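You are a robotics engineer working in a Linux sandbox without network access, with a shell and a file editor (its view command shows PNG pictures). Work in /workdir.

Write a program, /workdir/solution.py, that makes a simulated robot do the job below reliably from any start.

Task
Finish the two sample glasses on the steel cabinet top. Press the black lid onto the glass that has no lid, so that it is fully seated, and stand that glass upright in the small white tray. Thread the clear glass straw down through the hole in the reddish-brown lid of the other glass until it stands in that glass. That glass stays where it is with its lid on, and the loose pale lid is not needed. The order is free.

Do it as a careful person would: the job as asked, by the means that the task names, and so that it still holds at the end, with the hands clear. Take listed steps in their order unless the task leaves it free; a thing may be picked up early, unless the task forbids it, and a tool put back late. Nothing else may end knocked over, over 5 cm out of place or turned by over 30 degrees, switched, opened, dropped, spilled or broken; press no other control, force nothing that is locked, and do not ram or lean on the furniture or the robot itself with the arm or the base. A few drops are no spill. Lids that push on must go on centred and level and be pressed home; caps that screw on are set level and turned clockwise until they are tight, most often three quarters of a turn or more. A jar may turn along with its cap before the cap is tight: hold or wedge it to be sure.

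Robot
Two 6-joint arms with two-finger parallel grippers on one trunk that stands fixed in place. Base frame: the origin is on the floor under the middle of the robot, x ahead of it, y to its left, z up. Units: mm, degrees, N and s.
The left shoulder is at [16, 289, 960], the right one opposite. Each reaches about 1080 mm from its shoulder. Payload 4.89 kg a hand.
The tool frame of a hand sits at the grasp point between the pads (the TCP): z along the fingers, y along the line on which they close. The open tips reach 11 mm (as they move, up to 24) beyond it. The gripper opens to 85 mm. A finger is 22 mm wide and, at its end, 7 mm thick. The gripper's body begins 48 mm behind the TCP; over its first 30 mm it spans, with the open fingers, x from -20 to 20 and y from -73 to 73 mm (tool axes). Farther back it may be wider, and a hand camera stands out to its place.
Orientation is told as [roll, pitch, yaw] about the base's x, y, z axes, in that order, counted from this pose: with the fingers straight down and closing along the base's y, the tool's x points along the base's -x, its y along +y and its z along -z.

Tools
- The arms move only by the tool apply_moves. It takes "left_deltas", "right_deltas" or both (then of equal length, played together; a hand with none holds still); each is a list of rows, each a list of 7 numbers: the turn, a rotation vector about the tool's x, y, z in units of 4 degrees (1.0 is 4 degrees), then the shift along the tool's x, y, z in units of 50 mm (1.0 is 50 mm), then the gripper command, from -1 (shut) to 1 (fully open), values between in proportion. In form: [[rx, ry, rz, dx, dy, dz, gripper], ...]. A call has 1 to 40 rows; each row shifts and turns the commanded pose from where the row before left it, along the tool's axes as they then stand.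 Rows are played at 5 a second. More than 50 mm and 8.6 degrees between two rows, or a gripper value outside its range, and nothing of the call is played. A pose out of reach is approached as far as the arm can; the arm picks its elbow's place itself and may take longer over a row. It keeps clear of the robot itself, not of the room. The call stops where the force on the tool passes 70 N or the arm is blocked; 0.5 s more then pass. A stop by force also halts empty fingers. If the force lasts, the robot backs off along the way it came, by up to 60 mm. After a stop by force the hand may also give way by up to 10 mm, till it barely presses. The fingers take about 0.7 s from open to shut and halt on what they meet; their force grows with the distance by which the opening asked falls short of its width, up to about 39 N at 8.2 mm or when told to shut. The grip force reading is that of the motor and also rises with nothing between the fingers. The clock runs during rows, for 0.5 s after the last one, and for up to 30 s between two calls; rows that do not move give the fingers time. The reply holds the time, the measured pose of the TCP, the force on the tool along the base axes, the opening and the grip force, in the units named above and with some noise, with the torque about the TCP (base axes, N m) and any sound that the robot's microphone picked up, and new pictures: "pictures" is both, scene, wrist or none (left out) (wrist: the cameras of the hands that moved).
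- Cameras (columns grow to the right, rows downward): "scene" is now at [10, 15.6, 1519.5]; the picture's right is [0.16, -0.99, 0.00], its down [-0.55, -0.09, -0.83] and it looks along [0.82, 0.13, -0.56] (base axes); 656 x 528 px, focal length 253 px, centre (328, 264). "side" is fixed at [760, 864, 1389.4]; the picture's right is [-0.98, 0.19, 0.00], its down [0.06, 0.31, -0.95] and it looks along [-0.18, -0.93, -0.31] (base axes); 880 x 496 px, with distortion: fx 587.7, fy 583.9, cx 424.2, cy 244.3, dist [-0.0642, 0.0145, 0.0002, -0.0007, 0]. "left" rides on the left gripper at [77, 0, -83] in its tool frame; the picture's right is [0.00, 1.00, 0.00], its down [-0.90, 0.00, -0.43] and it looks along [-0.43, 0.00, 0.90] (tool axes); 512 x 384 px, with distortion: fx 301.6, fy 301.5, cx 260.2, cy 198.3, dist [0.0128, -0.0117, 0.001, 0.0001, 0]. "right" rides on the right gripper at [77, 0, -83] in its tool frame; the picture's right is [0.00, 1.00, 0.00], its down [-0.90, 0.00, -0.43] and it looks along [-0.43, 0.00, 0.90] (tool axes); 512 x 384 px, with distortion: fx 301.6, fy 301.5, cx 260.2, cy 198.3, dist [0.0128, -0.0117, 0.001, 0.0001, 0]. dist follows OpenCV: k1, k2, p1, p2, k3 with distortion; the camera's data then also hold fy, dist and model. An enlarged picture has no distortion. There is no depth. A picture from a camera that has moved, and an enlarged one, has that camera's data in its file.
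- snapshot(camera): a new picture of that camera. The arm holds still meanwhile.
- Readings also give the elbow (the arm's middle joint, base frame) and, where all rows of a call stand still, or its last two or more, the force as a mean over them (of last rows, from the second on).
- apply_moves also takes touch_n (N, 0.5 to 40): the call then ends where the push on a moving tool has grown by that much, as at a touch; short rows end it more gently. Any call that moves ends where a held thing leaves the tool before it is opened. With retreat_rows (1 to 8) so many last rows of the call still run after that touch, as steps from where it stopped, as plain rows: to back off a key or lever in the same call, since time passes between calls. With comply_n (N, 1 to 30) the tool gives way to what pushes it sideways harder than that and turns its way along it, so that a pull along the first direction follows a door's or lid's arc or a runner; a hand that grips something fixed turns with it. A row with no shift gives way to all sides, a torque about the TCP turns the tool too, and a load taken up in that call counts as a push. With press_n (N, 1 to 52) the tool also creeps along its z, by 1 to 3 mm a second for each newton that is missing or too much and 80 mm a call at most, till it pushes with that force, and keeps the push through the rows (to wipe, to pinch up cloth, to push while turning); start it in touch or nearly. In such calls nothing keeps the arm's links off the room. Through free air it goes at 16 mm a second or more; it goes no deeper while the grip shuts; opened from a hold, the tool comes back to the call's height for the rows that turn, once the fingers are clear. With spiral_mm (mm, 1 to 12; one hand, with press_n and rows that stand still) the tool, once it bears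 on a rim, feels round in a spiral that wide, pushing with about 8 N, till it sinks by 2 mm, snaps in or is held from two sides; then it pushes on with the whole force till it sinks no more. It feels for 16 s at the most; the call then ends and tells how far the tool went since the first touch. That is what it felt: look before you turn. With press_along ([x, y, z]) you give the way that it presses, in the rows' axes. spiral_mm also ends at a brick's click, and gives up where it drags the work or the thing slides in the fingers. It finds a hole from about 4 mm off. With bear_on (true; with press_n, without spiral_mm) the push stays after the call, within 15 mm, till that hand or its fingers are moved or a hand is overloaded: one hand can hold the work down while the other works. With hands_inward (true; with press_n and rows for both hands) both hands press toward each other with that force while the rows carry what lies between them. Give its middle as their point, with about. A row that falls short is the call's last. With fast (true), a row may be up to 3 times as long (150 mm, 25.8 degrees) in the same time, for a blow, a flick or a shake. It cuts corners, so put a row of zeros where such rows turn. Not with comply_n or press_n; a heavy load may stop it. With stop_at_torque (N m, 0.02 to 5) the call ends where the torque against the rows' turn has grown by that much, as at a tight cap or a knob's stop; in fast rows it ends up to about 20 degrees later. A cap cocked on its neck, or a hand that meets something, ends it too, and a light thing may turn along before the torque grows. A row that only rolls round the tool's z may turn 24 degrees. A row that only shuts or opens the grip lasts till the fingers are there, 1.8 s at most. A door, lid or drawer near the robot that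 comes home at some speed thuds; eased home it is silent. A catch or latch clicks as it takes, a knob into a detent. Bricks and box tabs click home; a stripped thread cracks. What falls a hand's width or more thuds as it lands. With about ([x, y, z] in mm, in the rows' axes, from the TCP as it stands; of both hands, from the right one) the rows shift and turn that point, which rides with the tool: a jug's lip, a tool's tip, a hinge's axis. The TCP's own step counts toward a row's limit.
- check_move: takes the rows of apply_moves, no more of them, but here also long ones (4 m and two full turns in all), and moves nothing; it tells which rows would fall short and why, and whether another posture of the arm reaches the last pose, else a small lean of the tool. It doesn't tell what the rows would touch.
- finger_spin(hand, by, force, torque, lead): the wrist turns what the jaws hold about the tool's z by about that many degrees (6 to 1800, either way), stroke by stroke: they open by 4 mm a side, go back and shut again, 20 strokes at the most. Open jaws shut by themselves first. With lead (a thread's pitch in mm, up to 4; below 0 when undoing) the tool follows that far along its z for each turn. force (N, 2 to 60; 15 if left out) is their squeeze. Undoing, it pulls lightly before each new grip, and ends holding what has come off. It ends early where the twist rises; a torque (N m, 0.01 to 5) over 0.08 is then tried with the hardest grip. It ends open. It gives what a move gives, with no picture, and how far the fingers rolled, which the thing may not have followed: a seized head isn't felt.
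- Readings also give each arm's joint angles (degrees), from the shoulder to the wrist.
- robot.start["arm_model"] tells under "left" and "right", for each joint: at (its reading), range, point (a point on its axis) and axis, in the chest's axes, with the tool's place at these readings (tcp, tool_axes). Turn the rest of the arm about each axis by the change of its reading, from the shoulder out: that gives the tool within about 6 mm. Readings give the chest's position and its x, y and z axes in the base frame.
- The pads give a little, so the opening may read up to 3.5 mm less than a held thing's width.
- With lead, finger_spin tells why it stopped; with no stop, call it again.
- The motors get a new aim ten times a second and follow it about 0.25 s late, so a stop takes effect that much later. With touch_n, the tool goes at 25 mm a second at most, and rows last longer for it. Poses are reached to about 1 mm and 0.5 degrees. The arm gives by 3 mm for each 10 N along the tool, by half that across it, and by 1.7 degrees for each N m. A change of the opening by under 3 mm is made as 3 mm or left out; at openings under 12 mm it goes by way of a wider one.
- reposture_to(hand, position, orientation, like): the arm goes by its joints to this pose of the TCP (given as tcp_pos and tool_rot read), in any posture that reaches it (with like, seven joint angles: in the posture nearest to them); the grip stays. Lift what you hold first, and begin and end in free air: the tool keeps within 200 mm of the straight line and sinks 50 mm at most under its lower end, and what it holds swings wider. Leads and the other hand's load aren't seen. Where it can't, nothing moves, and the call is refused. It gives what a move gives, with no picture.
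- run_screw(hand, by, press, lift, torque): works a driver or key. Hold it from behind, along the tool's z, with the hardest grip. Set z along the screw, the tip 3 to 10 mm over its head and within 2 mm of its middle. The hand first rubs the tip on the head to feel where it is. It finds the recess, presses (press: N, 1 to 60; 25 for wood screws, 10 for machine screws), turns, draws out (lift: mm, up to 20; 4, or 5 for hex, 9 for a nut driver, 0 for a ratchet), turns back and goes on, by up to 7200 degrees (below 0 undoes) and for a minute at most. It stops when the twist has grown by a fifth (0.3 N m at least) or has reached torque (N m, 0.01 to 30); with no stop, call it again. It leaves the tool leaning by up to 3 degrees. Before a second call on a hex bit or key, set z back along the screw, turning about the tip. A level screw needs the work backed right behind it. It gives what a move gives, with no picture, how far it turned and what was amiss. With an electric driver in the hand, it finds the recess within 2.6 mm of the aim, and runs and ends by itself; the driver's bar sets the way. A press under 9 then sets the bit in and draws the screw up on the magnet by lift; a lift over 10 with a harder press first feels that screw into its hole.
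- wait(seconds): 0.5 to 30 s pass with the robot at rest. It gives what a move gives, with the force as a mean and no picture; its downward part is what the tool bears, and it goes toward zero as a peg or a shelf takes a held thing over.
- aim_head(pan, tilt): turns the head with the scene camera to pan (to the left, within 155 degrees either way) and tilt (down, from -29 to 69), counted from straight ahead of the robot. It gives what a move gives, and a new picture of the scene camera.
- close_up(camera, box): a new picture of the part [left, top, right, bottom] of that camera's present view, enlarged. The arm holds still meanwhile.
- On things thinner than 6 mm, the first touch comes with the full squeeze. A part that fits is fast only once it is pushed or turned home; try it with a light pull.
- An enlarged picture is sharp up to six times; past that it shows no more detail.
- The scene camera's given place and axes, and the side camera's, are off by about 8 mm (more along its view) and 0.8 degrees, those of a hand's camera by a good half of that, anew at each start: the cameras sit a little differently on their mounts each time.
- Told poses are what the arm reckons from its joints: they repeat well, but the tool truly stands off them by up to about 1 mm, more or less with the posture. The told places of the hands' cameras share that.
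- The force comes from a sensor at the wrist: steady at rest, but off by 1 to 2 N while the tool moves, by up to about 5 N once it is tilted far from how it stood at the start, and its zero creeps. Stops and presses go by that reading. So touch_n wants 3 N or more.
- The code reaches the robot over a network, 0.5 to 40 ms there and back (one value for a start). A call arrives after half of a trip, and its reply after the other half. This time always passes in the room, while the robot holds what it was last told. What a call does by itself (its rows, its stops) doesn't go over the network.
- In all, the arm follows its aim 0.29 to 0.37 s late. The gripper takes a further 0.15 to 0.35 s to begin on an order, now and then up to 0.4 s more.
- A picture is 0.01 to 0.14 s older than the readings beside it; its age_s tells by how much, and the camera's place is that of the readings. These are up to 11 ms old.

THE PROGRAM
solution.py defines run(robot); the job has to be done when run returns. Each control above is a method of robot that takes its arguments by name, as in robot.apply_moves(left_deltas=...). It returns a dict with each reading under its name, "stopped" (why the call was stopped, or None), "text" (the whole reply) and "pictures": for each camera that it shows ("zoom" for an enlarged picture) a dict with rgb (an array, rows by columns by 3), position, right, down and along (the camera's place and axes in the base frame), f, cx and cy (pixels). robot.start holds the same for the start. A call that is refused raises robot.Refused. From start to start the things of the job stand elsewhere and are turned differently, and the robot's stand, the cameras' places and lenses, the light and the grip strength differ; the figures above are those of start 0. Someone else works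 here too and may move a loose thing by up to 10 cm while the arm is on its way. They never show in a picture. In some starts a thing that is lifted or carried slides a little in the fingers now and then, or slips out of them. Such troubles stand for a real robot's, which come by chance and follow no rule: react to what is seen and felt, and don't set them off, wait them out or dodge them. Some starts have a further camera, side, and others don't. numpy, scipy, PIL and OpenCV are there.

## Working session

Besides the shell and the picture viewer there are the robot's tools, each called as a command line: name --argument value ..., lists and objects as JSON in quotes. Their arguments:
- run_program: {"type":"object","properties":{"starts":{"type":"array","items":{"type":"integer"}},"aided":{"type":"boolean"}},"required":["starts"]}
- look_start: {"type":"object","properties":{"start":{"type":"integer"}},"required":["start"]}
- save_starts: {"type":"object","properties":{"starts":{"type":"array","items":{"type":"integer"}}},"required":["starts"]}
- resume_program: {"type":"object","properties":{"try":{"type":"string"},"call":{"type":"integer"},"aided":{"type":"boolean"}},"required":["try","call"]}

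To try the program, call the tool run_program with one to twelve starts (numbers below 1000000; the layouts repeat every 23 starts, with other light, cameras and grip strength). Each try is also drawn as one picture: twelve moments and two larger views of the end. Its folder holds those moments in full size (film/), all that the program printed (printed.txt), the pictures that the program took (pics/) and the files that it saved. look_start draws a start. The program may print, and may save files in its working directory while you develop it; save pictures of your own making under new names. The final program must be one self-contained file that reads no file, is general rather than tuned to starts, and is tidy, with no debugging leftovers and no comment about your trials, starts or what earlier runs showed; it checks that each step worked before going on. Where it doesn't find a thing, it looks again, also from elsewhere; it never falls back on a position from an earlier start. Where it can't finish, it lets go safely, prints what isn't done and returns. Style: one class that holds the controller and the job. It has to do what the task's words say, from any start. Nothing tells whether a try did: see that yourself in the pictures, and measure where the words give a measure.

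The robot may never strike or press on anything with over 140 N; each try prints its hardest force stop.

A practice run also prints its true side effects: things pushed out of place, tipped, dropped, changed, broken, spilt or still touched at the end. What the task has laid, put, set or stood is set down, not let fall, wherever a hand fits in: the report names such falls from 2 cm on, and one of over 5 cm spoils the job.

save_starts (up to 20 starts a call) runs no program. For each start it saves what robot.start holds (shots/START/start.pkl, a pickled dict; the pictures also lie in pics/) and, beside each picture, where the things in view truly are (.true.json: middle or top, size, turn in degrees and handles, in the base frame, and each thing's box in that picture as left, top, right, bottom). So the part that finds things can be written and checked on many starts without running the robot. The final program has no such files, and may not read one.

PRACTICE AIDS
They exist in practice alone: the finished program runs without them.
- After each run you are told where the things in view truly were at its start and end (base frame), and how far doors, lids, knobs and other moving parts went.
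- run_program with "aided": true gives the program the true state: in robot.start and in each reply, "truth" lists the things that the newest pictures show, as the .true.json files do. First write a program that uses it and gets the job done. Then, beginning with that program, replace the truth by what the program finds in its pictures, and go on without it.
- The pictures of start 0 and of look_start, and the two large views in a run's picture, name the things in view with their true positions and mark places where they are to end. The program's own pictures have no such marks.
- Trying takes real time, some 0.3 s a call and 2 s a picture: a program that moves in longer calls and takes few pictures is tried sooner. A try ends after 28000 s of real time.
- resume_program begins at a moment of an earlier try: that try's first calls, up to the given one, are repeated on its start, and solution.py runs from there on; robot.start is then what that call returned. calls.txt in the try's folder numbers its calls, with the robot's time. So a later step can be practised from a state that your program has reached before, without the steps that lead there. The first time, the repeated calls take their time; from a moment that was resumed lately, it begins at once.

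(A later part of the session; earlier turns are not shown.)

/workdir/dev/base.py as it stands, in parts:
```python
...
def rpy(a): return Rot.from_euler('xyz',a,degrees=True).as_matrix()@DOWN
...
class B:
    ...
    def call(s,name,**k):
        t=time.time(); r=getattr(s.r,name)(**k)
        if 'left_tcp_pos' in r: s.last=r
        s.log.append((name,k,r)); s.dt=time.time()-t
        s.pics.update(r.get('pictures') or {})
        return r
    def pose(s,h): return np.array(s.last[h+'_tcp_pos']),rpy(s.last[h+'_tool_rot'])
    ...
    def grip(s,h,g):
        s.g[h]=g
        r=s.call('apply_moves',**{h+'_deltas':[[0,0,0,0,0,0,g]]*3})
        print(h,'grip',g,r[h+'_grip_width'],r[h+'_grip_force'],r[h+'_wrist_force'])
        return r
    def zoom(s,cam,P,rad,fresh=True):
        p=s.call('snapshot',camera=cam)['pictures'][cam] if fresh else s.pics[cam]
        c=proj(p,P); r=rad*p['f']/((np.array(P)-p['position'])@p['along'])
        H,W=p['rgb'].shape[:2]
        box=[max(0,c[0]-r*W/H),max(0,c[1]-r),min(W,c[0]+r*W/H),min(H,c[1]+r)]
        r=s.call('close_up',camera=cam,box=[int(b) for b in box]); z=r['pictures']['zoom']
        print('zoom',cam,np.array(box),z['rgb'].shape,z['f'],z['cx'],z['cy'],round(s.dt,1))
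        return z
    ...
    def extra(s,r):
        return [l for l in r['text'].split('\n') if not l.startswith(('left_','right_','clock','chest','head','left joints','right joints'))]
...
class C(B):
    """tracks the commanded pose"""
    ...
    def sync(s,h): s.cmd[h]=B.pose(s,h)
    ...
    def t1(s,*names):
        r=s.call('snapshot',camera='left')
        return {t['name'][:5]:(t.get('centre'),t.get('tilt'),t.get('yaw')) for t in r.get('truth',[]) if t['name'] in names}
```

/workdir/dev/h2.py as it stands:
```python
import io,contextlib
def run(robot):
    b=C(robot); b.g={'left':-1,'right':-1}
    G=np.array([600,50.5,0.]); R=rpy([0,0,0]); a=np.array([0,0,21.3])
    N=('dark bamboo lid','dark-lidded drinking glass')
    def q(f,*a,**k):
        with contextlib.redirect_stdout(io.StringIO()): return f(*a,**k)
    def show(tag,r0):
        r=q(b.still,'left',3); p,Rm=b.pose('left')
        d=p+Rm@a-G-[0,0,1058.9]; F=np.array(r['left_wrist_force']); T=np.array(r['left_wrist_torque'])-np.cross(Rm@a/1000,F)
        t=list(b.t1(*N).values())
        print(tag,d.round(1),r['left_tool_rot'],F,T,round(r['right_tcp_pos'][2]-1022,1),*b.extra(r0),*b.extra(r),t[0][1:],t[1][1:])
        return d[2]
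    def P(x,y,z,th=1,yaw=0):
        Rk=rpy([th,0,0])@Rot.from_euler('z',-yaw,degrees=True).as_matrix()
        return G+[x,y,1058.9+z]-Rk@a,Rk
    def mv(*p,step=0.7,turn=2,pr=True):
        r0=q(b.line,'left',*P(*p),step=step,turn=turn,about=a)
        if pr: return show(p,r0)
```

resume_program --try "runs/019_start8" --call 46 --aided true

```text
start 8: the program ran to its end; ended at 151 s after 66 calls; force stops 0; side effects: lidded glass is still touched; lidded glass/cap is still touched; picture: runs/063_start8/film.png
truly, at the start (base frame, mm): drinking glass middle [447.0, 127.0, 985.0], turned 84.0 degrees; white weighing tray top [595.0, 222.0, 913.0], turned 132.0 degrees; glass straw middle [682.0, -226.0, 915.0], turned -3.0 degrees; dark-lidded drinking glass middle [600.0, 50.0, 985.0], turned 148.0 degrees; dark bamboo lid middle [600.0, 50.0, 1058.0], turned 148.0 degrees; black plastic lid middle [460.0, -35.0, 927.0], turned -45.0 degrees
truly, at the end (base frame, mm): drinking glass middle [447.0, 127.0, 985.0], turned 84.0 degrees; white weighing tray top [595.0, 222.0, 913.0], turned 132.0 degrees; glass straw middle [682.0, -226.0, 915.0], turned -3.0 degrees; dark-lidded drinking glass middle [599.0, 48.0, 985.0], turned 151.0 degrees; dark bamboo lid middle [599.0, 48.0, 1066.0], turned 156.0 degrees; black plastic lid middle [460.0, -35.0, 927.0], turned -45.0 degrees; weighing tray middle [595.0, 222.0, 917.0], turned 132.0 degrees; top supply cabinet drawer middle [618.0, 89.0, 779.0], slid to 0.0 (shut 0.0, open 475.0); second supply cabinet drawer middle [618.0, 89.0, 635.0], slid to 0.0 (shut 0.0, open 475.0); bamboo lid middle [976.0, 71.0, 919.0], turned -45.0 degrees
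truly, parts that move: top supply cabinet drawer slides from 0 (shut) to 475 (open) mm: 0 at the start, 0 to 0 on the way, 0 at the end; second supply cabinet drawer slides from 0 (shut) to 475 (open) mm: 0 at the start, 0 to 0 on the way, 0 at the end
(0, -5, -3, 7, 8) [-0.1 -3.8 -0.5] [7.5, -1.1, 7.0] [-0.7 10.1  4.3] [-0.1   0.09 -0.43] 0.6 (1, 149.0) (7, 155.0)
(0, -5, -3, 7, -8) [-0.5 -4.2 -1.3] [7.5, 1.0, -6.9] [-1.6  8.4  3.7] [ 0.03 -0.1   0.48] 0.6 (1, 146.0) (8, 147.0)
(0, -5, -3, 7, 0) [-0.6 -4.2 -1.4] [7.5, 0.4, -0.8] [-2.9  9.3  1.9] [-0.    0.08 -0.41] 0.6 (1, 148.0) (8, 153.0)
(0, -5, -3.5, 5, 8) [-0.5 -4.1 -1.1] [5.5, -0.6, 6.6] [-0.9  6.1  3.1] [ 0.13  0.21 -0.77] 0.5 (1, 151.0) (6, 157.0)
(0, -5, -3.5, 5, -8) [-0.2 -4.2 -1.5] [5.1, 0.4, -6.8] [-0.7  5.7  3. ] [ 0.01 -0.08  0.54] 0.4 (1, 148.0) (5, 149.0)
(0, -5, -3.5, 5, 0) [-0.6 -3.9 -1.6] [5.3, 0.0, -0.8] [-0.7  5.5  3.9] [ 0.14  0.22 -0.4 ] 0.4 (1, 150.0) (6, 155.0)
(0, -5, -3.5, 4, 8) [ 0.8 -3.8 -1.4] [4.4, -0.7, 6.5] [0.4 6.3 3.9] [ 0.05  0.1  -0.95] 0.4 (1, 152.0) (5, 158.0)
(0, -5, -3.5, 4, -8) [-0.  -4.7 -2. ] [4.4, 0.6, -7.0] [-0.4  5.2  2.8] [ 0.02 -0.11  0.56] 0.4 (1, 149.0) (5, 150.0)
(0, -5, -3.5, 4, 0) [-0.2 -4.5 -1.9] [4.1, 0.3, -0.9] [-0.8  6.5  2.4] [-0.02  0.07 -0.4 ] 0.5 (1, 151.0) (5, 156.0)
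(0, -5, -3.5, 3, 8) [-0.  -4.1 -1.8] [3.3, -0.3, 6.2] [1.  6.8 3.2] [ 0.02  0.08 -0.97] 0.8 (1, 152.0) (4, 158.0)
(0, -5, -3.5, 3, -8) [ 0.2 -4.6 -2. ] [3.2, 0.4, -7.0] [-1.2  5.   1.3] [0.05 0.01 0.62] 0.6 (1, 149.0) (4, 150.0)
(0, -5, -3.5, 3, 0) [-0.2 -4.6 -1.9] [3.2, 0.2, -0.8] [-2.4  6.9  1.4] [ 0.   -0.19 -0.41] 0.6 (1, 151.0) (4, 156.0)
(0, -5, -3.5, 2, 8) [ 0.1 -4.1 -1.9] [2.6, -0.2, 6.1] [1.1 6.8 3.9] [ 0.04  0.08 -0.97] 0.6 (1, 152.0) (3, 158.0)
(0, -5, -3.5, 2, -8) [-0.2 -4.6 -2.1] [2.5, 0.2, -6.9] [-1.   4.7  1.9] [ 0.04 -0.03  0.62] 0.6 (1, 149.0) (3, 150.0)
(0, -5, -3.5, 2, 0) [-0.5 -4.7 -2. ] [2.3, 0.1, -0.9] [-0.4  6.3  2. ] [ 0.    0.   -0.37] 0.7 (1, 151.0) (3, 156.0)
(0, -5, -3.5, 1.5, 8) [ 0.3 -4.5 -2.1] [1.8, 0.0, 6.3] [0.3 7.6 4.5] [-0.05  0.04 -0.94] 0.5 (1, 152.0) (3, 158.0)
(0, -5, -3.5, 1.5, -8) [-0.1 -4.7 -2.4] [1.6, 0.3, -7.1] [-1.5  4.3  2.3] [ 0.03 -0.11  0.61] 0.7 (1, 149.0) (3, 150.0)
(0, -5, -3.5, 1.5, 0) [-0.5 -4.6 -2.1] [1.8, 0.2, -1.0] [-1.2  6.9  2.4] [-0.01 -0.1  -0.37] 0.8 (1, 151.0) (3, 156.0)
(0, -2, -6, 0) [-0.  -2.8 -2.4] [0.4, 0.1, -0.9] [-1.1  1.5  4.5] [ 0.15 -0.02 -0.28] 0.3 (0, 151.0) (1, 156.0)
```

```bash
cd /workdir; cat > dev/h3.py <<'EOF'
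import io,contextlib
def run(robot):
    b=C(robot); b.g={'left':-1,'right':-1}
    G=np.array([447.5,127.7,0.]); R=rpy([0,0,0])
    N=('black plastic lid','drinking glass')
    def q(f,*a,**k):
        with contextlib.redirect_stdout(io.StringIO()): return f(*a,**k)
    def mv(x,y,z,step=3,pr=True,R=R,**k):
        r0=q(b.line,'left',G+[x,y,z],R,step=step,**k); r=q(b.still,'left',2)
        p,Rm=b.pose('left'); F=np.array(r['left_wrist_force']); T=np.array(r['left_wrist_torque'])
        c=np.array([-T[1],T[0]])/max(F[2],1)*1000
        if pr: print((x,y,z),p-G,r['left_tool_rot'],F,c.round(0),r['left_grip_width'],*[e[:150] for e in b.extra(r0)],*b.extra(r),list(b.t1(*N).values()))
        return p,F,c
EOF
cat > dev/e1.py <<'EOF'
    b.cmd['left']=(np.array([447,128,1200.]),R)
    mv(0,0.3,1092,30); mv(0,0.3,1085.5,1)
    q(b.grip,'left',1); mv(0,0,1140,20); q(b.grip,'left',-1)
    mv(0,0,1119,10)
    for z in (1112,1104,1096,1090,1084): mv(0,0,z,2)
    b.zoom('scene',[447,127,1070],60)
    mv(0,0,1125,10)
    for ov in (20,35):
        r=b.call('apply_moves',left_deltas=[[0,0,0,0,0,(10+ov)/50,-1],[0,0,0,0,0,0,-1],[0,0,0,0,0,-(10+ov)/50,-1]],fast=True); b.sync('left')
        print(r['left_tcp_pos'],b.extra(r),list(b.t1(*N).values()))
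        mv(0,0,1125,10)
EOF
cat dev/base.py dev/h3.py dev/e1.py > solution.py
```

```text
(no output)
```

resume_program --try "runs/027_start8" --call 11 --aided true

```text
start 8: the program ran to its end; ended at 57 s after 44 calls; force stops 1, the hardest at 78 N; side effects: glass is still touched; picture: runs/064_start8/film.png
truly, at the start (base frame, mm): drinking glass middle [447.0, 127.0, 985.0], turned 84.0 degrees; white weighing tray top [595.0, 222.0, 913.0], turned 132.0 degrees; glass straw middle [682.0, -226.0, 915.0], turned -3.0 degrees; dark-lidded drinking glass middle [600.0, 50.0, 985.0], turned 148.0 degrees; dark bamboo lid middle [600.0, 50.0, 1058.0], turned 148.0 degrees; black plastic lid middle [460.0, -35.0, 927.0], turned -45.0 degrees
truly, at the end (base frame, mm): drinking glass middle [448.0, 127.0, 985.0], turned 84.0 degrees; white weighing tray top [595.0, 222.0, 913.0], turned 132.0 degrees; glass straw middle [682.0, -226.0, 915.0], turned -3.0 degrees; dark-lidded drinking glass middle [600.0, 50.0, 985.0], turned 148.0 degrees; black plastic lid middle [449.0, 128.0, 1074.0], turned -45.0 degrees; dark bamboo lid middle [600.0, 50.0, 1058.0], turned 148.0 degrees; weighing tray middle [595.0, 222.0, 917.0], turned 132.0 degrees; top supply cabinet drawer middle [618.0, 89.0, 779.0], slid to 0.0 (shut 0.0, open 475.0); second supply cabinet drawer middle [618.0, 89.0, 635.0], slid to 0.0 (shut 0.0, open 475.0)
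truly, parts that move: top supply cabinet drawer slides from 0 (shut) to 475 (open) mm: 0 at the start, 0 to 0 on the way, 0 at the end; second supply cabinet drawer slides from 0 (shut) to 475 (open) mm: 0 at the start, 0 to 0 on the way, 0 at the end
(0, 0.3, 1092) [  -0.1   -0.9 1091.9] [0.0, 0.0, 0.1] [-0.4 -1.1 -0.3] [ 40. 150.] 74.7 [([448.0, 127.0, 985.0], 0, 84.0), ([447.0, 127.0, 1081.0], 0, -45.0)]
(0, 0.3, 1085.5) [   0.2   -0.7 1085.9] [-0.1, 0.0, 0.1] [ 0.  -0.2  0.6] [-50. -30.] 74.7 [([448.0, 127.0, 985.0], 0, 84.0), ([447.0, 127.0, 1075.0], 0, -45.0)]
(0, 0, 1140) [  -0.3   -0.7 1139.9] [-0.1, 0.0, 0.0] [-0.1 -0.4 -1.4] [30. 50.] 85.1 [([448.0, 127.0, 985.0], 0, 84.0), ([447.0, 127.0, 1075.0], 0, -45.0)]
(0, 0, 1119) [  -0.1   -0.7 1118.6] [-0.1, 0.0, 0.0] [-0.1 -0.4 -0.7] [10. 30.] 0.0 [([448.0, 127.0, 985.0], 0, 84.0), ([447.0, 127.0, 1075.0], 0, -45.0)]
(0, 0, 1112) [  -0.4   -0.7 1115.5] [-0.2, 0.0, 0.0] [-1.4  0.5  8.9] [-1.  0.] 0.0 [([448.0, 127.0, 985.0], 0, 84.0), ([447.0, 127.0, 1075.0], 0, -45.0)]
(0, 0, 1104) [  -0.2   -0.8 1115.4] [-0.2, -0.1, 0.0] [-2.4  1.6 27.3] [-8.  0.] 0.0 [([448.0, 127.0, 985.0], 0, 84.0), ([447.0, 127.0, 1075.0], 0, -45.0)]
(0, 0, 1096) [   1.6    0.4 1114.4] [-0.3, -0.3, 0.0] [ 2.3  6.8 43. ] [-11.   2.] 0.0 [([447.0, 126.0, 985.0], 0, 84.0), ([448.0, 127.0, 1074.0], 6, -45.0)]
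(0, 0, 1090) [   2.     0.7 1114.1] [-0.3, -0.3, 0.0] [ 1.9  8.3 54.2] [-11.   2.] 0.0 [([447.0, 126.0, 985.0], 0, 84.0), ([448.0, 127.0, 1073.0], 7, -45.0)]
(0, 0, 1084) [   2.3    1.  1113.7] [-0.4, -0.4, 0.0] [ 2.5 10.9 68.3] [-10.   1.] 0.0 [([447.0, 126.0, 985.0], 0, 84.0), ([448.0, 127.0, 1073.0], 8, -45.0)]
zoom scene [247.94 198.35 317.97 254.72] (528, 656, 3) 2721.2 759.1 620.1 0.6
(0, 0, 1125) [   0.2   -0.6 1124.3] [-0.1, 0.0, 0.0] [-0.1 -0.1 -1.1] [ 30. -10.] 0.0 [([448.0, 127.0, 985.0], 0, 84.0), ([449.0, 128.0, 1073.0], 7, -45.0)]
[447.0, 127.1, 1124.5] [] [([448.0, 127.0, 985.0], 0, 84.0), ([449.0, 128.0, 1073.0], 7, -45.0)]
(0, 0, 1125) [   0.5   -0.7 1124.9] [-0.1, 0.0, 0.0] [ 0.  -0.7 -1.3] [-0. 80.] 0.0 [([448.0, 127.0, 985.0], 0, 84.0), ([449.0, 128.0, 1074.0], 6, -45.0)]
[449.7, 128.0, 1115.0] ['stops so far: 1, the hardest at 78 N', 'stopped in row 3 (left hand): the force on the tool passed its limit at 78 N (the readings are from after the stop); the commanded pose is now the measured one'] [([448.0, 126.0, 985.0], 0, 84.0), ([449.0, 127.0, 1073.0], 7, -45.0)]
(0, 0, 1125) [  -0.6    0.  1123.2] [-0.1, -0.2, 0.1] [-0.3 -0.6 -1. ] [50. 80.] 0.0 stops so far: 1, the hardest at 78 N stops so far: 1, the hardest at 78 N [([448.0, 127.0, 985.0], 0, 84.0), ([449.0, 128.0, 1074.0], 6, -45.0)]
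```

```bash
cd /workdir; cat > dev/e1.py <<'EOF'
    b.cmd['left']=(np.array([447,128,1200.]),R)
    mv(0,0.7,1092,30); mv(0,0.7,1084,1); mv(0,0.7,1186,30)
    r=b.call('apply_moves',left_deltas=[[0,0,0,0,0,120/50,-1],[0,0,0,0,0,0,-1]],fast=True); b.sync('left')
    print(r['left_tcp_pos'],r['left_wrist_force'],b.extra(r),list(b.t1(*N).values()))
    b.zoom('scene',[447,127,1070],60)
EOF
cat dev/base.py dev/h3.py dev/e1.py > solution.py
```

```text
(no output)
```

resume_program --try "runs/027_start8" --call 11 --aided true

```text
start 8: the program ran to its end; ended at 32 s after 13 calls; force stops 0; side effects: glass is still touched; black lid is still touched; picture: runs/065_start8/film.png
truly, at the start (base frame, mm): drinking glass middle [447.0, 127.0, 985.0], turned 84.0 degrees; white weighing tray top [595.0, 222.0, 913.0], turned 132.0 degrees; glass straw middle [682.0, -226.0, 915.0], turned -3.0 degrees; dark-lidded drinking glass middle [600.0, 50.0, 985.0], turned 148.0 degrees; dark bamboo lid middle [600.0, 50.0, 1058.0], turned 148.0 degrees; black plastic lid middle [460.0, -35.0, 927.0], turned -45.0 degrees
truly, at the end (base frame, mm): drinking glass middle [448.0, 127.0, 985.0], turned 84.0 degrees; white weighing tray top [595.0, 222.0, 913.0], turned 132.0 degrees; glass straw middle [682.0, -226.0, 915.0], turned -3.0 degrees; dark-lidded drinking glass middle [600.0, 50.0, 985.0], turned 148.0 degrees; black plastic lid middle [448.0, 128.0, 1075.0], turned -45.0 degrees; dark bamboo lid middle [600.0, 50.0, 1058.0], turned 148.0 degrees; weighing tray middle [595.0, 222.0, 917.0], turned 132.0 degrees; top supply cabinet drawer middle [618.0, 89.0, 779.0], slid to 0.0 (shut 0.0, open 475.0); second supply cabinet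 drawer middle [618.0, 89.0, 635.0], slid to 0.0 (shut 0.0, open 475.0)
truly, parts that move: top supply cabinet drawer slides from 0 (shut) to 475 (open) mm: 0 at the start, 0 to 0 on the way, 0 at the end; second supply cabinet drawer slides from 0 (shut) to 475 (open) mm: 0 at the start, 0 to 0 on the way, 0 at the end
(0, 0.7, 1092) [  -0.1   -0.1 1091.6] [0.0, 0.0, 0.1] [-0.2 -0.7 -0.5] [10. 90.] 74.7 [([448.0, 127.0, 985.0], 0, 84.0), ([447.0, 128.0, 1081.0], 0, -45.0)]
(0, 0.7, 1084) [   0.3   -0.2 1085.9] [-0.1, 0.0, 0.0] [-0.5 -0.3  3.8] [-8. 24.] 74.7 [([448.0, 127.0, 985.0], 0, 84.0), ([447.0, 128.0, 1075.0], 0, -45.0)]
(0, 0.7, 1186) [   0.     0.2 1185.6] [0.0, 0.0, 0.1] [-0.3 -0.5 -1. ] [40. 30.] 74.7 [([448.0, 127.0, 985.0], 0, 84.0), ([447.0, 128.0, 1175.0], 0, -45.0)]
[448.5, 127.4, 1075.8] [0.4, 0.0, 21.5] [] [([448.0, 127.0, 985.0], 0, 84.0), ([448.0, 128.0, 1075.0], 1, -45.0)]
zoom scene [247.78 198.42 317.87 254.83] (528, 656, 3) 2721.2 759.1 620.1 0.6
```

```bash
cd /workdir; cat > dev/e1.py <<'EOF'
    b.cmd['left']=(np.array([447,128,1200.]),R)
    mv(0,0.7,1092,30); mv(0,0.7,1084,1); mv(0,0.7,1101,3)
    r=b.grip('left',1); print(b.extra(r),list(b.t1(*N).values()))
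    b.zoom('scene',[447,127,1070],60)
EOF
cat dev/base.py dev/h3.py dev/e1.py > solution.py
```

```text
(no output)
```

resume_program --try "runs/027_start8" --call 11 --aided true

```text
start 8: the program ran to its end; ended at 32 s after 13 calls; force stops 0; side effects: glass is still touched; picture: runs/066_start8/film.png
truly, at the start (base frame, mm): drinking glass middle [447.0, 127.0, 985.0], turned 84.0 degrees; white weighing tray top [595.0, 222.0, 913.0], turned 132.0 degrees; glass straw middle [682.0, -226.0, 915.0], turned -3.0 degrees; dark-lidded drinking glass middle [600.0, 50.0, 985.0], turned 148.0 degrees; dark bamboo lid middle [600.0, 50.0, 1058.0], turned 148.0 degrees; black plastic lid middle [460.0, -35.0, 927.0], turned -45.0 degrees
truly, at the end (base frame, mm): drinking glass middle [448.0, 127.0, 985.0], turned 84.0 degrees; white weighing tray top [595.0, 222.0, 913.0], turned 132.0 degrees; glass straw middle [682.0, -226.0, 915.0], turned -3.0 degrees; dark-lidded drinking glass middle [600.0, 50.0, 985.0], turned 148.0 degrees; black plastic lid middle [449.0, 125.0, 1073.0], turned -45.0 degrees; dark bamboo lid middle [600.0, 50.0, 1058.0], turned 148.0 degrees; weighing tray middle [595.0, 222.0, 917.0], turned 132.0 degrees; top supply cabinet drawer middle [618.0, 89.0, 779.0], slid to 0.0 (shut 0.0, open 475.0); second supply cabinet drawer middle [618.0, 89.0, 635.0], slid to 0.0 (shut 0.0, open 475.0)
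truly, parts that move: top supply cabinet drawer slides from 0 (shut) to 475 (open) mm: 0 at the start, 0 to 0 on the way, 0 at the end; second supply cabinet drawer slides from 0 (shut) to 475 (open) mm: 0 at the start, 0 to 0 on the way, 0 at the end
(0, 0.7, 1092) [   0.     0.  1091.8] [0.0, 0.0, 0.1] [ 0.  -0.7 -0.7] [-10. 100.] 74.7 [([448.0, 127.0, 985.0], 0, 84.0), ([447.0, 128.0, 1081.0], 0, -45.0)]
(0, 0.7, 1084) [   0.4    0.  1085.9] [0.0, 0.0, 0.1] [-0.1 -0.7  3.3] [-0. 27.] 74.7 [([448.0, 127.0, 985.0], 0, 84.0), ([447.0, 128.0, 1075.0], 0, -45.0)]
(0, 0.7, 1101) [   0.3   -0.2 1100. ] [0.0, 0.0, 0.1] [ 0.2 -0.2 -1.8] [-40.  20.] 74.7 [([448.0, 127.0, 985.0], 0, 84.0), ([447.0, 128.0, 1089.0], 0, -45.0)]
left grip 1 85.1 0.1 [0.0, -0.3, -1.5]
[] [([448.0, 127.0, 985.0], 0, 84.0), ([448.0, 125.0, 1073.0], 11, -45.0)]
zoom scene [247.8  198.44 317.93 254.88] (528, 656, 3) 2721.2 759.1 620.1 0.9
```

```bash
cd /workdir; cat > dev/e1.py <<'EOF'
    b.cmd['left']=(np.array([600,50,1079.]),R)
    mv(0,0.3,-4,0)
    for y in (0.3,0.7,0.0):
        mv(0,y,3,0); mv(0,y,-2,0); mv(0,y,80,0,step=30)
        r=b.call('apply_moves',left_deltas=[[0,0,0,0,0,93/50,-1],[0,0,0,0,0,0,-1]],fast=True)
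        b.cmd['left']=P(0,y,-13,0)
        if show('fast',r)<-4: break
EOF
cat dev/base.py dev/h2.py dev/e1.py > solution.py
```

```text
(no output)
```

resume_program --try "runs/019_start8" --call 22 --aided true

```text
start 8: the program ran to its end; ended at 41 s after 15 calls; force stops 0; side effects: lidded glass/cap came off; lidded glass is still touched; lidded glass/cap is still touched; picture: runs/067_start8/film.png
truly, at the start (base frame, mm): drinking glass middle [447.0, 127.0, 985.0], turned 84.0 degrees; white weighing tray top [595.0, 222.0, 913.0], turned 132.0 degrees; glass straw middle [682.0, -226.0, 915.0], turned -3.0 degrees; dark-lidded drinking glass middle [600.0, 50.0, 985.0], turned 148.0 degrees; dark bamboo lid middle [600.0, 50.0, 1058.0], turned 148.0 degrees; black plastic lid middle [460.0, -35.0, 927.0], turned -45.0 degrees
truly, at the end (base frame, mm): drinking glass middle [447.0, 127.0, 985.0], turned 84.0 degrees; white weighing tray top [595.0, 222.0, 913.0], turned 132.0 degrees; glass straw middle [682.0, -226.0, 915.0], turned -3.0 degrees; dark-lidded drinking glass middle [601.0, 50.0, 985.0], turned 148.0 degrees; dark bamboo lid middle [600.0, 50.0, 1065.0], turned 146.0 degrees; black plastic lid middle [460.0, -35.0, 927.0], turned -45.0 degrees; weighing tray middle [595.0, 222.0, 917.0], turned 132.0 degrees; top supply cabinet drawer middle [618.0, 89.0, 779.0], slid to 0.0 (shut 0.0, open 475.0); second supply cabinet drawer middle [618.0, 89.0, 635.0], slid to 0.0 (shut 0.0, open 475.0); bamboo lid middle [976.0, 71.0, 919.0], turned -45.0 degrees
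truly, parts that move: top supply cabinet drawer slides from 0 (shut) to 475 (open) mm: 0 at the start, 0 to 0 on the way, 0 at the end; second supply cabinet drawer slides from 0 (shut) to 475 (open) mm: 0 at the start, 0 to 0 on the way, 0 at the end
(0, 0.3, -4, 0) [-0.2 -0.3 -3.6] [0.2, 0.0, 0.1] [0.6 0.4 1.5] [-0.03  0.07  0.  ] 0.0 (0, 148.0) (0, 148.0)
(0, 0.3, 3, 0) [ 0.1 -0.2  2.9] [0.1, -0.1, 0.1] [-0.1 -0.5 -1.9] [0.05 0.02 0.02] 0.0 (0, 148.0) (0, 148.0)
(0, 0.3, -2, 0) [-0.2 -0.4  0. ] [0.1, -0.1, 0.1] [-0.1 -0.9  2.9] [ 0.07 -0.03  0.  ] 0.0 (0, 148.0) (0, 148.0)
(0, 0.3, 80, 0) [ 0.1 -0.2 80. ] [0.2, 0.0, 0.1] [-0.2 -0.4 -1.2] [ 0.04 -0.04  0.01] 0.0 (0, 148.0) (0, 148.0)
fast [-0.1 -0.4 -5.8] [0.0, -0.3, 0.2] [-2.1  1.1 14. ] [0.09 0.07 0.16] 0.0 (0, 148.0) (11, 146.0)
```

```bash
cd /workdir; cat > dev/e1.py <<'EOF'
    b.cmd['left']=(np.array([600,50,1079.]),R)
    mv(0,0,-4,0); mv(0,0,-1,0); mv(0,0,-1,7); mv(0,-5,-1,7)
    for yaw in (8,-8,0): mv(0,-5,-1,7,yaw,turn=0.7)
    mv(0,-5,-4,7); mv(0,-5,-7,7)
    for yaw in (8,-8,0): mv(0,-5,-5,7,yaw,turn=0.7)
    for th in (5,3,1,0): mv(0,-4,-4,th)
    mv(0,0,-7,0)
EOF
cat dev/base.py dev/h2.py dev/e1.py > solution.py
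```

```text
(no output)
```

resume_program --try "runs/019_start8" --call 22 --aided true

```text
start 8: the program ran to its end; ended at 86 s after 51 calls; force stops 0; side effects: lidded glass is still touched; lidded glass/cap is still touched; picture: runs/068_start8/film.png
truly, at the start (base frame, mm): drinking glass middle [447.0, 127.0, 985.0], turned 84.0 degrees; white weighing tray top [595.0, 222.0, 913.0], turned 132.0 degrees; glass straw middle [682.0, -226.0, 915.0], turned -3.0 degrees; dark-lidded drinking glass middle [600.0, 50.0, 985.0], turned 148.0 degrees; dark bamboo lid middle [600.0, 50.0, 1058.0], turned 148.0 degrees; black plastic lid middle [460.0, -35.0, 927.0], turned -45.0 degrees
truly, at the end (base frame, mm): drinking glass middle [447.0, 127.0, 985.0], turned 84.0 degrees; white weighing tray top [595.0, 222.0, 913.0], turned 132.0 degrees; glass straw middle [682.0, -226.0, 915.0], turned -3.0 degrees; dark-lidded drinking glass middle [600.0, 50.0, 985.0], turned 148.0 degrees; dark bamboo lid middle [600.0, 49.0, 1062.0], turned 146.0 degrees; black plastic lid middle [460.0, -35.0, 927.0], turned -45.0 degrees; weighing tray middle [595.0, 222.0, 917.0], turned 132.0 degrees; top supply cabinet drawer middle [618.0, 89.0, 779.0], slid to 0.0 (shut 0.0, open 475.0); second supply cabinet drawer middle [618.0, 89.0, 635.0], slid to 0.0 (shut 0.0, open 475.0); bamboo lid middle [976.0, 71.0, 919.0], turned -45.0 degrees
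truly, parts that move: top supply cabinet drawer slides from 0 (shut) to 475 (open) mm: 0 at the start, 0 to 0 on the way, 0 at the end; second supply cabinet drawer slides from 0 (shut) to 475 (open) mm: 0 at the start, 0 to 0 on the way, 0 at the end
(0, 0, -4, 0) [-0.2 -0.5 -3.6] [0.2, 0.0, 0.1] [0.4 0.4 1.6] [0.04 0.04 0.  ] 0.0 (0, 148.0) (0, 148.0)
(0, 0, -1, 0) [-0.2 -0.3 -2.9] [0.2, 0.0, 0.1] [ 0.4 -0.1 -4.5] [0.   0.05 0.01] 0.4 (0, 148.0) (0, 148.0)
(0, 0, -1, 7) [ 0.1 -0.5 -0.8] [6.9, 0.1, 0.1] [1.1 2.2 0.8] [-0.05  0.22  0.03] 0.2 (0, 148.0) (7, 148.0)
(0, -5, -1, 7) [ 0.  -3.2 -0.6] [7.2, 0.2, 0.2] [-0.1  8.   0.4] [0.01 0.09 0.01] 0.3 (1, 148.0) (7, 148.0)
(0, -5, -1, 7, 8) [-0.4 -3.3 -0.6] [7.5, -0.9, 7.9] [1.2 8.1 0.4] [-0.1   0.21 -0.04] 0.4 (1, 148.0) (7, 156.0)
(0, -5, -1, 7, -8) [-0.3 -3.4 -0.7] [7.3, 1.2, -7.9] [0.  7.6 0.3] [-0.04  0.07  0.  ] 0.4 (1, 148.0) (7, 140.0)
(0, -5, -1, 7, 0) [-0.5 -3.4 -1. ] [7.3, -0.2, -0.1] [0.3 7.1 0.2] [ 0.03  0.08 -0.07] 0.5 (1, 148.0) (7, 148.0)
(0, -5, -4, 7) [-0.2 -3.5 -1.5] [7.2, -0.2, 0.0] [-0.3  8.1  4. ] [-0.06  0.08  0.01] 0.5 (1, 148.0) (7, 148.0)
(0, -5, -7, 7) [-0.1 -3.1 -1.9] [7.5, -0.3, 0.0] [-0.5  8.9 10. ] [0.11 0.14 0.02] 0.5 (1, 148.0) (7, 148.0)
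(0, -5, -5, 7, 8) [-0.7 -4.1 -2.2] [7.6, -0.9, 7.6] [0.4 9.8 4.8] [ 0.06  0.11 -0.19] 0.6 (1, 148.0) (8, 156.0)
(0, -5, -5, 7, -8) [ 0.1 -3.6 -2.7] [7.4, 0.8, -7.4] [-1.3  8.7  5. ] [0.04 0.   0.21] 0.5 (1, 147.0) (8, 141.0)
(0, -5, -5, 7, 0) [ 0.2 -4.1 -2.6] [7.6, -0.2, -0.6] [1.3 9.2 4.8] [ 0.13  0.09 -0.25] 0.6 (1, 149.0) (8, 146.0)
(0, -4, -4, 5) [ 0.2 -3.8 -2.7] [5.5, -0.2, -0.3] [2.3 6.2 2.4] [ 0.13  0.14 -0.07] 0.6 (1, 148.0) (6, 146.0)
(0, -4, -4, 3) [ 0.2 -4.  -3.3] [3.4, -0.1, -0.3] [1.5 6.7 1. ] [ 0.02  0.02 -0.02] 0.7 (1, 148.0) (4, 146.0)
(0, -4, -4, 1) [ 0.4 -3.8 -3.8] [1.2, 0.2, -0.2] [-0.2  6.9 -0.3] [-0.06 -0.1  -0.06] 0.7 (1, 148.0) (2, 146.0)
(0, -4, -4, 0) [ 0.6 -3.5 -3.9] [0.3, -0.1, -0.2] [ 0.1  5.6 -0.9] [ 0.14  0.   -0.04] 0.7 (1, 148.0) (2, 146.0)
(0, 0, -7, 0) [ 0.3 -1.5 -4.5] [-0.1, -0.1, -0.2] [ 0.1 -0.1  2.4] [ 0.18 -0.13 -0.02] 0.5 (1, 148.0) (2, 146.0)
```

```bash
cd /workdir; cat > dev/e1.py <<'EOF'
    b.cmd['left']=(np.array([600,50,1079.]),R)
    mv(0,0.3,-4,0); mv(0,0.3,3,0); mv(0,0.3,-0.5,0)
    q(b.grip,'left',1); mv(0,0,50,0,step=20,pr=False); q(b.grip,'left',-1)
    mv(0,0,22,0,step=10)
    for z in (15,12,9,6,3,0,-3,-6,-9): mv(0,0,z,0)
EOF
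cat dev/base.py dev/h2.py dev/e1.py > solution.py
```

```text
(no output)
```

resume_program --try "runs/019_start8" --call 22 --aided true

```text
start 8: the program ran to its end; ended at 70 s after 42 calls; force stops 0; side effects: lidded glass is still touched; lidded glass/cap is still touched; picture: runs/069_start8/film.png
truly, at the start (base frame, mm): drinking glass middle [447.0, 127.0, 985.0], turned 84.0 degrees; white weighing tray top [595.0, 222.0, 913.0], turned 132.0 degrees; glass straw middle [682.0, -226.0, 915.0], turned -3.0 degrees; dark-lidded drinking glass middle [600.0, 50.0, 985.0], turned 148.0 degrees; dark bamboo lid middle [600.0, 50.0, 1058.0], turned 148.0 degrees; black plastic lid middle [460.0, -35.0, 927.0], turned -45.0 degrees
truly, at the end (base frame, mm): drinking glass middle [447.0, 127.0, 985.0], turned 84.0 degrees; white weighing tray top [595.0, 222.0, 913.0], turned 132.0 degrees; glass straw middle [682.0, -226.0, 915.0], turned -3.0 degrees; dark-lidded drinking glass middle [600.0, 50.0, 985.0], turned 148.0 degrees; dark bamboo lid middle [600.0, 49.0, 1066.0], turned 148.0 degrees; black plastic lid middle [460.0, -35.0, 927.0], turned -45.0 degrees; weighing tray middle [595.0, 222.0, 917.0], turned 132.0 degrees; top supply cabinet drawer middle [618.0, 89.0, 779.0], slid to 0.0 (shut 0.0, open 475.0); second supply cabinet drawer middle [618.0, 89.0, 635.0], slid to 0.0 (shut 0.0, open 475.0); bamboo lid middle [976.0, 71.0, 919.0], turned -45.0 degrees
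truly, parts that move: top supply cabinet drawer slides from 0 (shut) to 475 (open) mm: 0 at the start, 0 to 0 on the way, 0 at the end; second supply cabinet drawer slides from 0 (shut) to 475 (open) mm: 0 at the start, 0 to 0 on the way, 0 at the end
(0, 0.3, -4, 0) [-0.2 -0.3 -3.6] [0.2, 0.0, 0.1] [0.6 0.4 1.5] [-0.03  0.07  0.  ] 0.0 (0, 148.0) (0, 148.0)
(0, 0.3, 3, 0) [-0.  -0.1  3. ] [0.2, 0.0, 0.1] [-0.3 -0.5 -1.5] [ 0.06 -0.05 -0.  ] 0.0 (0, 148.0) (0, 148.0)
(0, 0.3, -0.5, 0) [-0.2 -0.3  0.1] [0.1, 0.0, 0.1] [-0.6 -0.7  1.2] [ 0.04 -0.09 -0.  ] 0.0 (0, 148.0) (0, 148.0)
(0, 0, 22, 0) [ 0.1 -0.4 22. ] [0.1, 0.0, 0.1] [ 0.1 -0.8 -0.3] [0.11 0.01 0.  ] 0.0 (0, 148.0) (0, 148.0)
(0, 0, 15, 0) [ 0.3 -0.5 17.7] [0.1, -0.1, 0.1] [-0.5  0.3  5.4] [0.06 0.04 0.05] 0.0 (0, 148.0) (0, 148.0)
(0, 0, 12, 0) [ 0.3 -0.6 17.6] [0.0, -0.1, 0.1] [-1.2 -0.1 12.2] [0.13 0.1  0.03] 0.1 (0, 148.0) (0, 148.0)
(0, 0, 9, 0) [ 0.4 -0.5 17.6] [0.0, -0.2, 0.1] [-0.8  1.  17.8] [0.07 0.14 0.02] 0.1 (0, 148.0) (1, 148.0)
(0, 0, 6, 0) [ 0.4 -0.5 17.5] [-0.1, -0.2, 0.1] [-1.3  0.9 21.5] [ 0.08  0.17 -0.  ] 0.1 (0, 148.0) (1, 148.0)
(0, 0, 3, 0) [ 0.3 -0.7 17.5] [-0.2, -0.2, 0.1] [-2.4  1.6 28.6] [ 0.03  0.26 -0.04] 0.1 (0, 148.0) (1, 148.0)
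(0, 0, 0, 0) [ 0.3 -0.8 17.5] [-0.2, -0.2, 0.1] [-2.   1.7 34.1] [ 0.08  0.31 -0.04] 0.1 (0, 148.0) (2, 148.0)
(0, 0, -3, 0) [ 0.2 -0.8 17.5] [-0.3, -0.3, 0.1] [-2.3  2.4 39.9] [ 0.03  0.37 -0.  ] 0.1 (0, 148.0) (2, 148.0)
(0, 0, -6, 0) [ 0.1 -0.9 17.4] [-0.3, -0.3, 0.1] [-2.6  3.  46.7] [-0.03  0.46 -0.09] 0.1 (0, 148.0) (2, 148.0)
(0, 0, -9, 0) [ 0.1 -0.9 17.4] [-0.4, -0.4, 0.1] [-1.9  2.2 51.7] [-0.01  0.44  0.04] 0.1 (0, 148.0) (2, 148.0)
```

```bash
cd /workdir; cat > dev/e1.py <<'EOF'
    b.cmd['left']=(np.array([447,128,1200.]),R)
    mv(0,0.3,1092,30); mv(0,0.3,1082,1)
    for yaw in range(-3,-46,-3):
        mv(0,0.3,1082,R=rpy([0,0,yaw]),turn=0.5); print('      Tz',b.last['left_wrist_torque'][2])
EOF
cat dev/base.py dev/h3.py dev/e1.py > solution.py
```

```text
(no output)
```

resume_program --try "runs/027_start8" --call 11 --aided true

```text
start 8: the program ran to its end; ended at 74 s after 51 calls; force stops 0; side effects: glass is still touched; black lid is still touched; picture: runs/070_start8/film.png
truly, at the start (base frame, mm): drinking glass middle [447.0, 127.0, 985.0], turned 84.0 degrees; white weighing tray top [595.0, 222.0, 913.0], turned 132.0 degrees; glass straw middle [682.0, -226.0, 915.0], turned -3.0 degrees; dark-lidded drinking glass middle [600.0, 50.0, 985.0], turned 148.0 degrees; dark bamboo lid middle [600.0, 50.0, 1058.0], turned 148.0 degrees; black plastic lid middle [460.0, -35.0, 927.0], turned -45.0 degrees
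truly, at the end (base frame, mm): drinking glass middle [448.0, 127.0, 985.0], turned 75.0 degrees; white weighing tray top [595.0, 222.0, 913.0], turned 132.0 degrees; glass straw middle [682.0, -226.0, 915.0], turned -3.0 degrees; dark-lidded drinking glass middle [600.0, 50.0, 985.0], turned 148.0 degrees; black plastic lid middle [448.0, 127.0, 1075.0], turned -89.0 degrees; dark bamboo lid middle [600.0, 50.0, 1058.0], turned 148.0 degrees; weighing tray middle [595.0, 222.0, 917.0], turned 132.0 degrees; top supply cabinet drawer middle [618.0, 89.0, 779.0], slid to 0.0 (shut 0.0, open 475.0); second supply cabinet drawer middle [618.0, 89.0, 635.0], slid to 0.0 (shut 0.0, open 475.0)
truly, parts that move: top supply cabinet drawer slides from 0 (shut) to 475 (open) mm: 0 at the start, 0 to 0 on the way, 0 at the end; second supply cabinet drawer slides from 0 (shut) to 475 (open) mm: 0 at the start, 0 to 0 on the way, 0 at the end
75.0], 0, -48.0)]
      Tz -0.02
(0, 0.3, 1082) [   0.6   -0.5 1085.9] [-0.2, -0.3, -5.8] [-0.8 -1.5  8.5] [ -2. -15.] 74.7 [([448.0, 127.0, 985.0], 0, 84.0), ([448.0, 127.0, 1075.0], 0, -51.0)]
      Tz 0.02
(0, 0.3, 1082) [   0.5   -0.8 1085.8] [-0.3, -0.1, -8.9] [0.6 0.3 8.1] [  1. -20.] 74.7 [([448.0, 127.0, 985.0], 0, 84.0), ([448.0, 127.0, 1075.0], 0, -54.0)]
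      Tz 0.09
(0, 0.3, 1082) [   0.7   -0.6 1085.7] [-0.4, -0.3, -11.3] [ 0.3 -1.9  8. ] [-19. -32.] 74.7 [([448.0, 127.0, 985.0], 0, 83.0), ([448.0, 127.0, 1075.0], 0, -56.0)]
      Tz 0.38
(0, 0.3, 1082) [   0.4   -0.4 1085.7] [-0.5, -0.3, -14.8] [ 1.2 -0.4  8.8] [-14. -38.] 74.7 [([448.0, 127.0, 985.0], 0, 83.0), ([448.0, 127.0, 1075.0], 0, -60.0)]
      Tz 0.23
(0, 0.3, 1082) [   0.6   -0.7 1085.6] [-0.4, -0.3, -17.3] [ 2.2 -1.6  7.8] [ -6. -22.] 74.7 [([448.0, 127.0, 985.0], 0, 83.0), ([448.0, 127.0, 1075.0], 0, -62.0)]
      Tz 0.28
(0, 0.3, 1082) [   0.4   -0.8 1085.6] [-0.4, -0.1, -20.2] [ 1.4 -2.4  8.2] [-11. -15.] 74.7 [([448.0, 127.0, 985.0], 0, 83.0), ([448.0, 127.0, 1075.0], 1, -65.0)]
      Tz 0.38
(0, 0.3, 1082) [   0.4   -0.7 1085.5] [-0.4, 0.0, -23.5] [ 1.7 -2.   7.6] [-18. -17.] 74.7 [([448.0, 127.0, 985.0], 0, 84.0), ([447.0, 127.0, 1075.0], 1, -69.0)]
      Tz 0.15
(0, 0.3, 1082) [   0.5   -0.9 1085.4] [-0.3, 0.1, -26.0] [ 2.4 -2.7  7.9] [-28. -15.] 74.7 [([448.0, 127.0, 985.0], 0, 83.0), ([448.0, 127.0, 1075.0], 1, -71.0)]
      Tz 0.46
(0, 0.3, 1082) [   0.5   -1.2 1085.1] [-0.4, 0.0, -28.6] [ 1.8 -4.1  8.3] [-20.   0.] 74.7 [([448.0, 127.0, 985.0], 0, 82.0), ([448.0, 127.0, 1075.0], 1, -74.0)]
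      Tz 0.74
(0, 0.3, 1082) [   0.7   -1.3 1085. ] [-0.4, -0.2, -31.6] [ 0.3 -3.2  7.6] [-18. -24.] 74.7 [([448.0, 127.0, 985.0], 0, 81.0), ([448.0, 126.0, 1075.0], 1, -76.0)]
      Tz 0.7
(0, 0.3, 1082) [   0.6   -1.3 1085. ] [-0.4, -0.2, -35.0] [ 0.  -2.9  5.8] [ -0. -40.] 74.7 [([447.0, 127.0, 985.0], 0, 79.0), ([448.0, 126.0, 1075.0], 1, -80.0)]
      Tz 0.61
(0, 0.3, 1082) [   0.6   -1.4 1085. ] [-0.3, -0.2, -38.0] [-0.1 -2.   6.4] [-12. -38.] 74.7 [([448.0, 127.0, 985.0], 0, 78.0), ([448.0, 126.0, 1075.0], 1, -83.0)]
      Tz 0.53
(0, 0.3, 1082) [   0.5   -1.4 1085. ] [-0.1, -0.1, -41.0] [-0.4 -3.1  5.4] [-4. -4.] 74.7 [([448.0, 127.0, 985.0], 0, 77.0), ([448.0, 126.0, 1075.0], 1, -86.0)]
      Tz 0.57
(0, 0.3, 1082) [   0.5   -1.  1085. ] [-0.1, -0.1, -44.0] [ 0.7 -4.   5.5] [-24.   0.] 74.7 [([448.0, 127.0, 985.0], 0, 75.0), ([448.0, 127.0, 1075.0], 1, -89.0)]
      Tz 0.58
```

```bash
cd /workdir; cat > dev/e1.py <<'EOF'
    b.cmd['left']=(G+[0,0.3,1082],rpy([0,0,-45]))
    for z in (1080,1078,1076,1074):
        for yaw in (-30,-15,-45):
            mv(0,0,z,R=rpy([0,0,yaw]),turn=1); print('      Tz',b.last['left_wrist_torque'][2])
EOF
cat dev/base.py dev/h3.py dev/e1.py > solution.py; tail -2 runs/070_start8/calls.txt
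```

```text
61 73.6 s apply_moves
62 73.6 s snapshot
```

resume_program --try "runs/070_start8" --call 62 --aided true

```text
start 8: the program ran to its end; ended at 143 s after 36 calls; force stops 0; side effects: glass is still touched; black lid is still touched; picture: runs/071_start8/film.png
truly, at the start (base frame, mm): drinking glass middle [447.0, 127.0, 985.0], turned 84.0 degrees; white weighing tray top [595.0, 222.0, 913.0], turned 132.0 degrees; glass straw middle [682.0, -226.0, 915.0], turned -3.0 degrees; dark-lidded drinking glass middle [600.0, 50.0, 985.0], turned 148.0 degrees; dark bamboo lid middle [600.0, 50.0, 1058.0], turned 148.0 degrees; black plastic lid middle [460.0, -35.0, 927.0], turned -45.0 degrees
truly, at the end (base frame, mm): drinking glass middle [446.0, 125.0, 985.0], turned 63.0 degrees; white weighing tray top [595.0, 222.0, 913.0], turned 132.0 degrees; glass straw middle [682.0, -226.0, 915.0], turned -3.0 degrees; dark-lidded drinking glass middle [600.0, 50.0, 985.0], turned 148.0 degrees; black plastic lid middle [446.0, 126.0, 1073.0], turned -93.0 degrees; dark bamboo lid middle [600.0, 50.0, 1058.0], turned 148.0 degrees; weighing tray middle [595.0, 222.0, 917.0], turned 132.0 degrees; top supply cabinet drawer middle [618.0, 89.0, 779.0], slid to 0.0 (shut 0.0, open 475.0); second supply cabinet drawer middle [618.0, 89.0, 635.0], slid to 0.0 (shut 0.0, open 475.0)
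truly, parts that move: top supply cabinet drawer slides from 0 (shut) to 475 (open) mm: 0 at the start, 0 to 0 on the way, 0 at the end; second supply cabinet drawer slides from 0 (shut) to 475 (open) mm: 0 at the start, 0 to 0 on the way, 0 at the end
(0, 0, 1080) [   0.2   -1.2 1083.8] [0.0, 0.0, -31.4] [-1.2 -2.   7.3] [10. 11.] 74.7 [([447.0, 127.0, 985.0], 0, 78.0), ([448.0, 127.0, 1074.0], 3, -80.0)]
      Tz -0.71
(0, 0, 1080) [  -0.2   -0.9 1083.2] [0.2, -0.2, -16.4] [-0.9 -0.2  6. ] [43. 22.] 74.4 [([447.0, 127.0, 985.0], 0, 85.0), ([448.0, 127.0, 1074.0], 3, -70.0)]
      Tz -0.74
(0, 0, 1080) [  -0.6   -2.3 1083.3] [-0.1, -0.4, -43.3] [-1.7 -7.6  6.2] [ 26. -23.] 74.4 [([446.0, 126.0, 985.0], 1, 67.0), ([447.0, 126.0, 1075.0], 2, -94.0)]
      Tz 0.96
(0, 0, 1078) [  -1.1   -1.7 1082.7] [-0.2, -0.3, -31.8] [-3.9 -4.6  9.1] [-7.  4.] 74.4 [([446.0, 126.0, 985.0], 0, 73.0), ([447.0, 126.0, 1075.0], 2, -85.0)]
      Tz -0.79
(0, 0, 1078) [  -0.7   -1.2 1082. ] [-0.3, -0.3, -16.9] [-2.1 -3.   9.5] [3. 2.] 74.7 [([447.0, 126.0, 985.0], 0, 80.0), ([448.0, 126.0, 1074.0], 2, -73.0)]
      Tz -0.87
(0, 0, 1078) [  -0.2   -2.  1081.9] [-0.3, -0.2, -43.2] [-2.5 -8.1  5.7] [  4. -26.] 74.7 [([446.0, 126.0, 985.0], 1, 66.0), ([447.0, 126.0, 1075.0], 1, -93.0)]
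      Tz 1.07
(0, 0, 1076) [  -0.7   -1.8 1081.3] [-0.2, 0.0, -31.7] [-3.9 -4.8  8.7] [ 7. -1.] 74.4 [([446.0, 126.0, 985.0], 0, 73.0), ([447.0, 126.0, 1074.0], 2, -84.0)]
      Tz -0.84
(0, 0, 1076) [  -0.5   -1.9 1080.6] [-0.2, -0.3, -16.8] [-3.6 -2.6  7.8] [29. 10.] 74.7 [([447.0, 126.0, 985.0], 0, 80.0), ([448.0, 126.0, 1074.0], 2, -72.0)]
      Tz -0.9
(0, 0, 1076) [  -0.4   -2.2 1080.2] [-0.5, -0.2, -42.8] [-1.9 -8.   5.9] [-14. -42.] 74.7 [([446.0, 126.0, 985.0], 1, 66.0), ([446.0, 126.0, 1075.0], 1, -92.0)]
      Tz 1.17
(0, 0, 1074) [  -0.9   -1.6 1079.3] [-0.2, -0.3, -31.2] [-3.6 -4.9  8.3] [ -2. -14.] 74.4 [([446.0, 126.0, 985.0], 0, 72.0), ([447.0, 126.0, 1074.0], 1, -83.0)]
      Tz -0.74
(0, 0, 1074) [  -0.5   -1.6 1077.9] [0.0, -0.4, -16.6] [-1.2 -2.   6.2] [ 21. -31.] 74.4 [([446.0, 126.0, 985.0], 0, 78.0), ([446.0, 126.0, 1073.0], 0, -71.0)]
      Tz -0.86
(0, 0, 1074) [  -0.8   -2.5 1077. ] [-0.4, -0.3, -43.3] [-3.3 -8.9  4.7] [-30. -40.] 74.4 [([446.0, 125.0, 985.0], 1, 63.0), ([446.0, 126.0, 1073.0], 1, -93.0)]
      Tz 0.93
```

```bash
cd /workdir; tail -2 runs/071_start8/calls.txt; cat > dev/e1.py <<'EOF'
    Rk=rpy([0,0,-43]); b.cmd['left']=(G+[0,0,1074],rpy([0,0,-45]))
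    for z in (1072,1069,1066,1063,1060,1057,1054,1050,1046,1042):
        mv(-0.8,-1.5,z,1,R=Rk,turn=1)
    b.zoom('scene',[447,127,1070],60)
EOF
cat dev/base.py dev/h3.py dev/e1.py > solution.py
```

```text
97 142.7 s apply_moves
98 142.7 s snapshot
```

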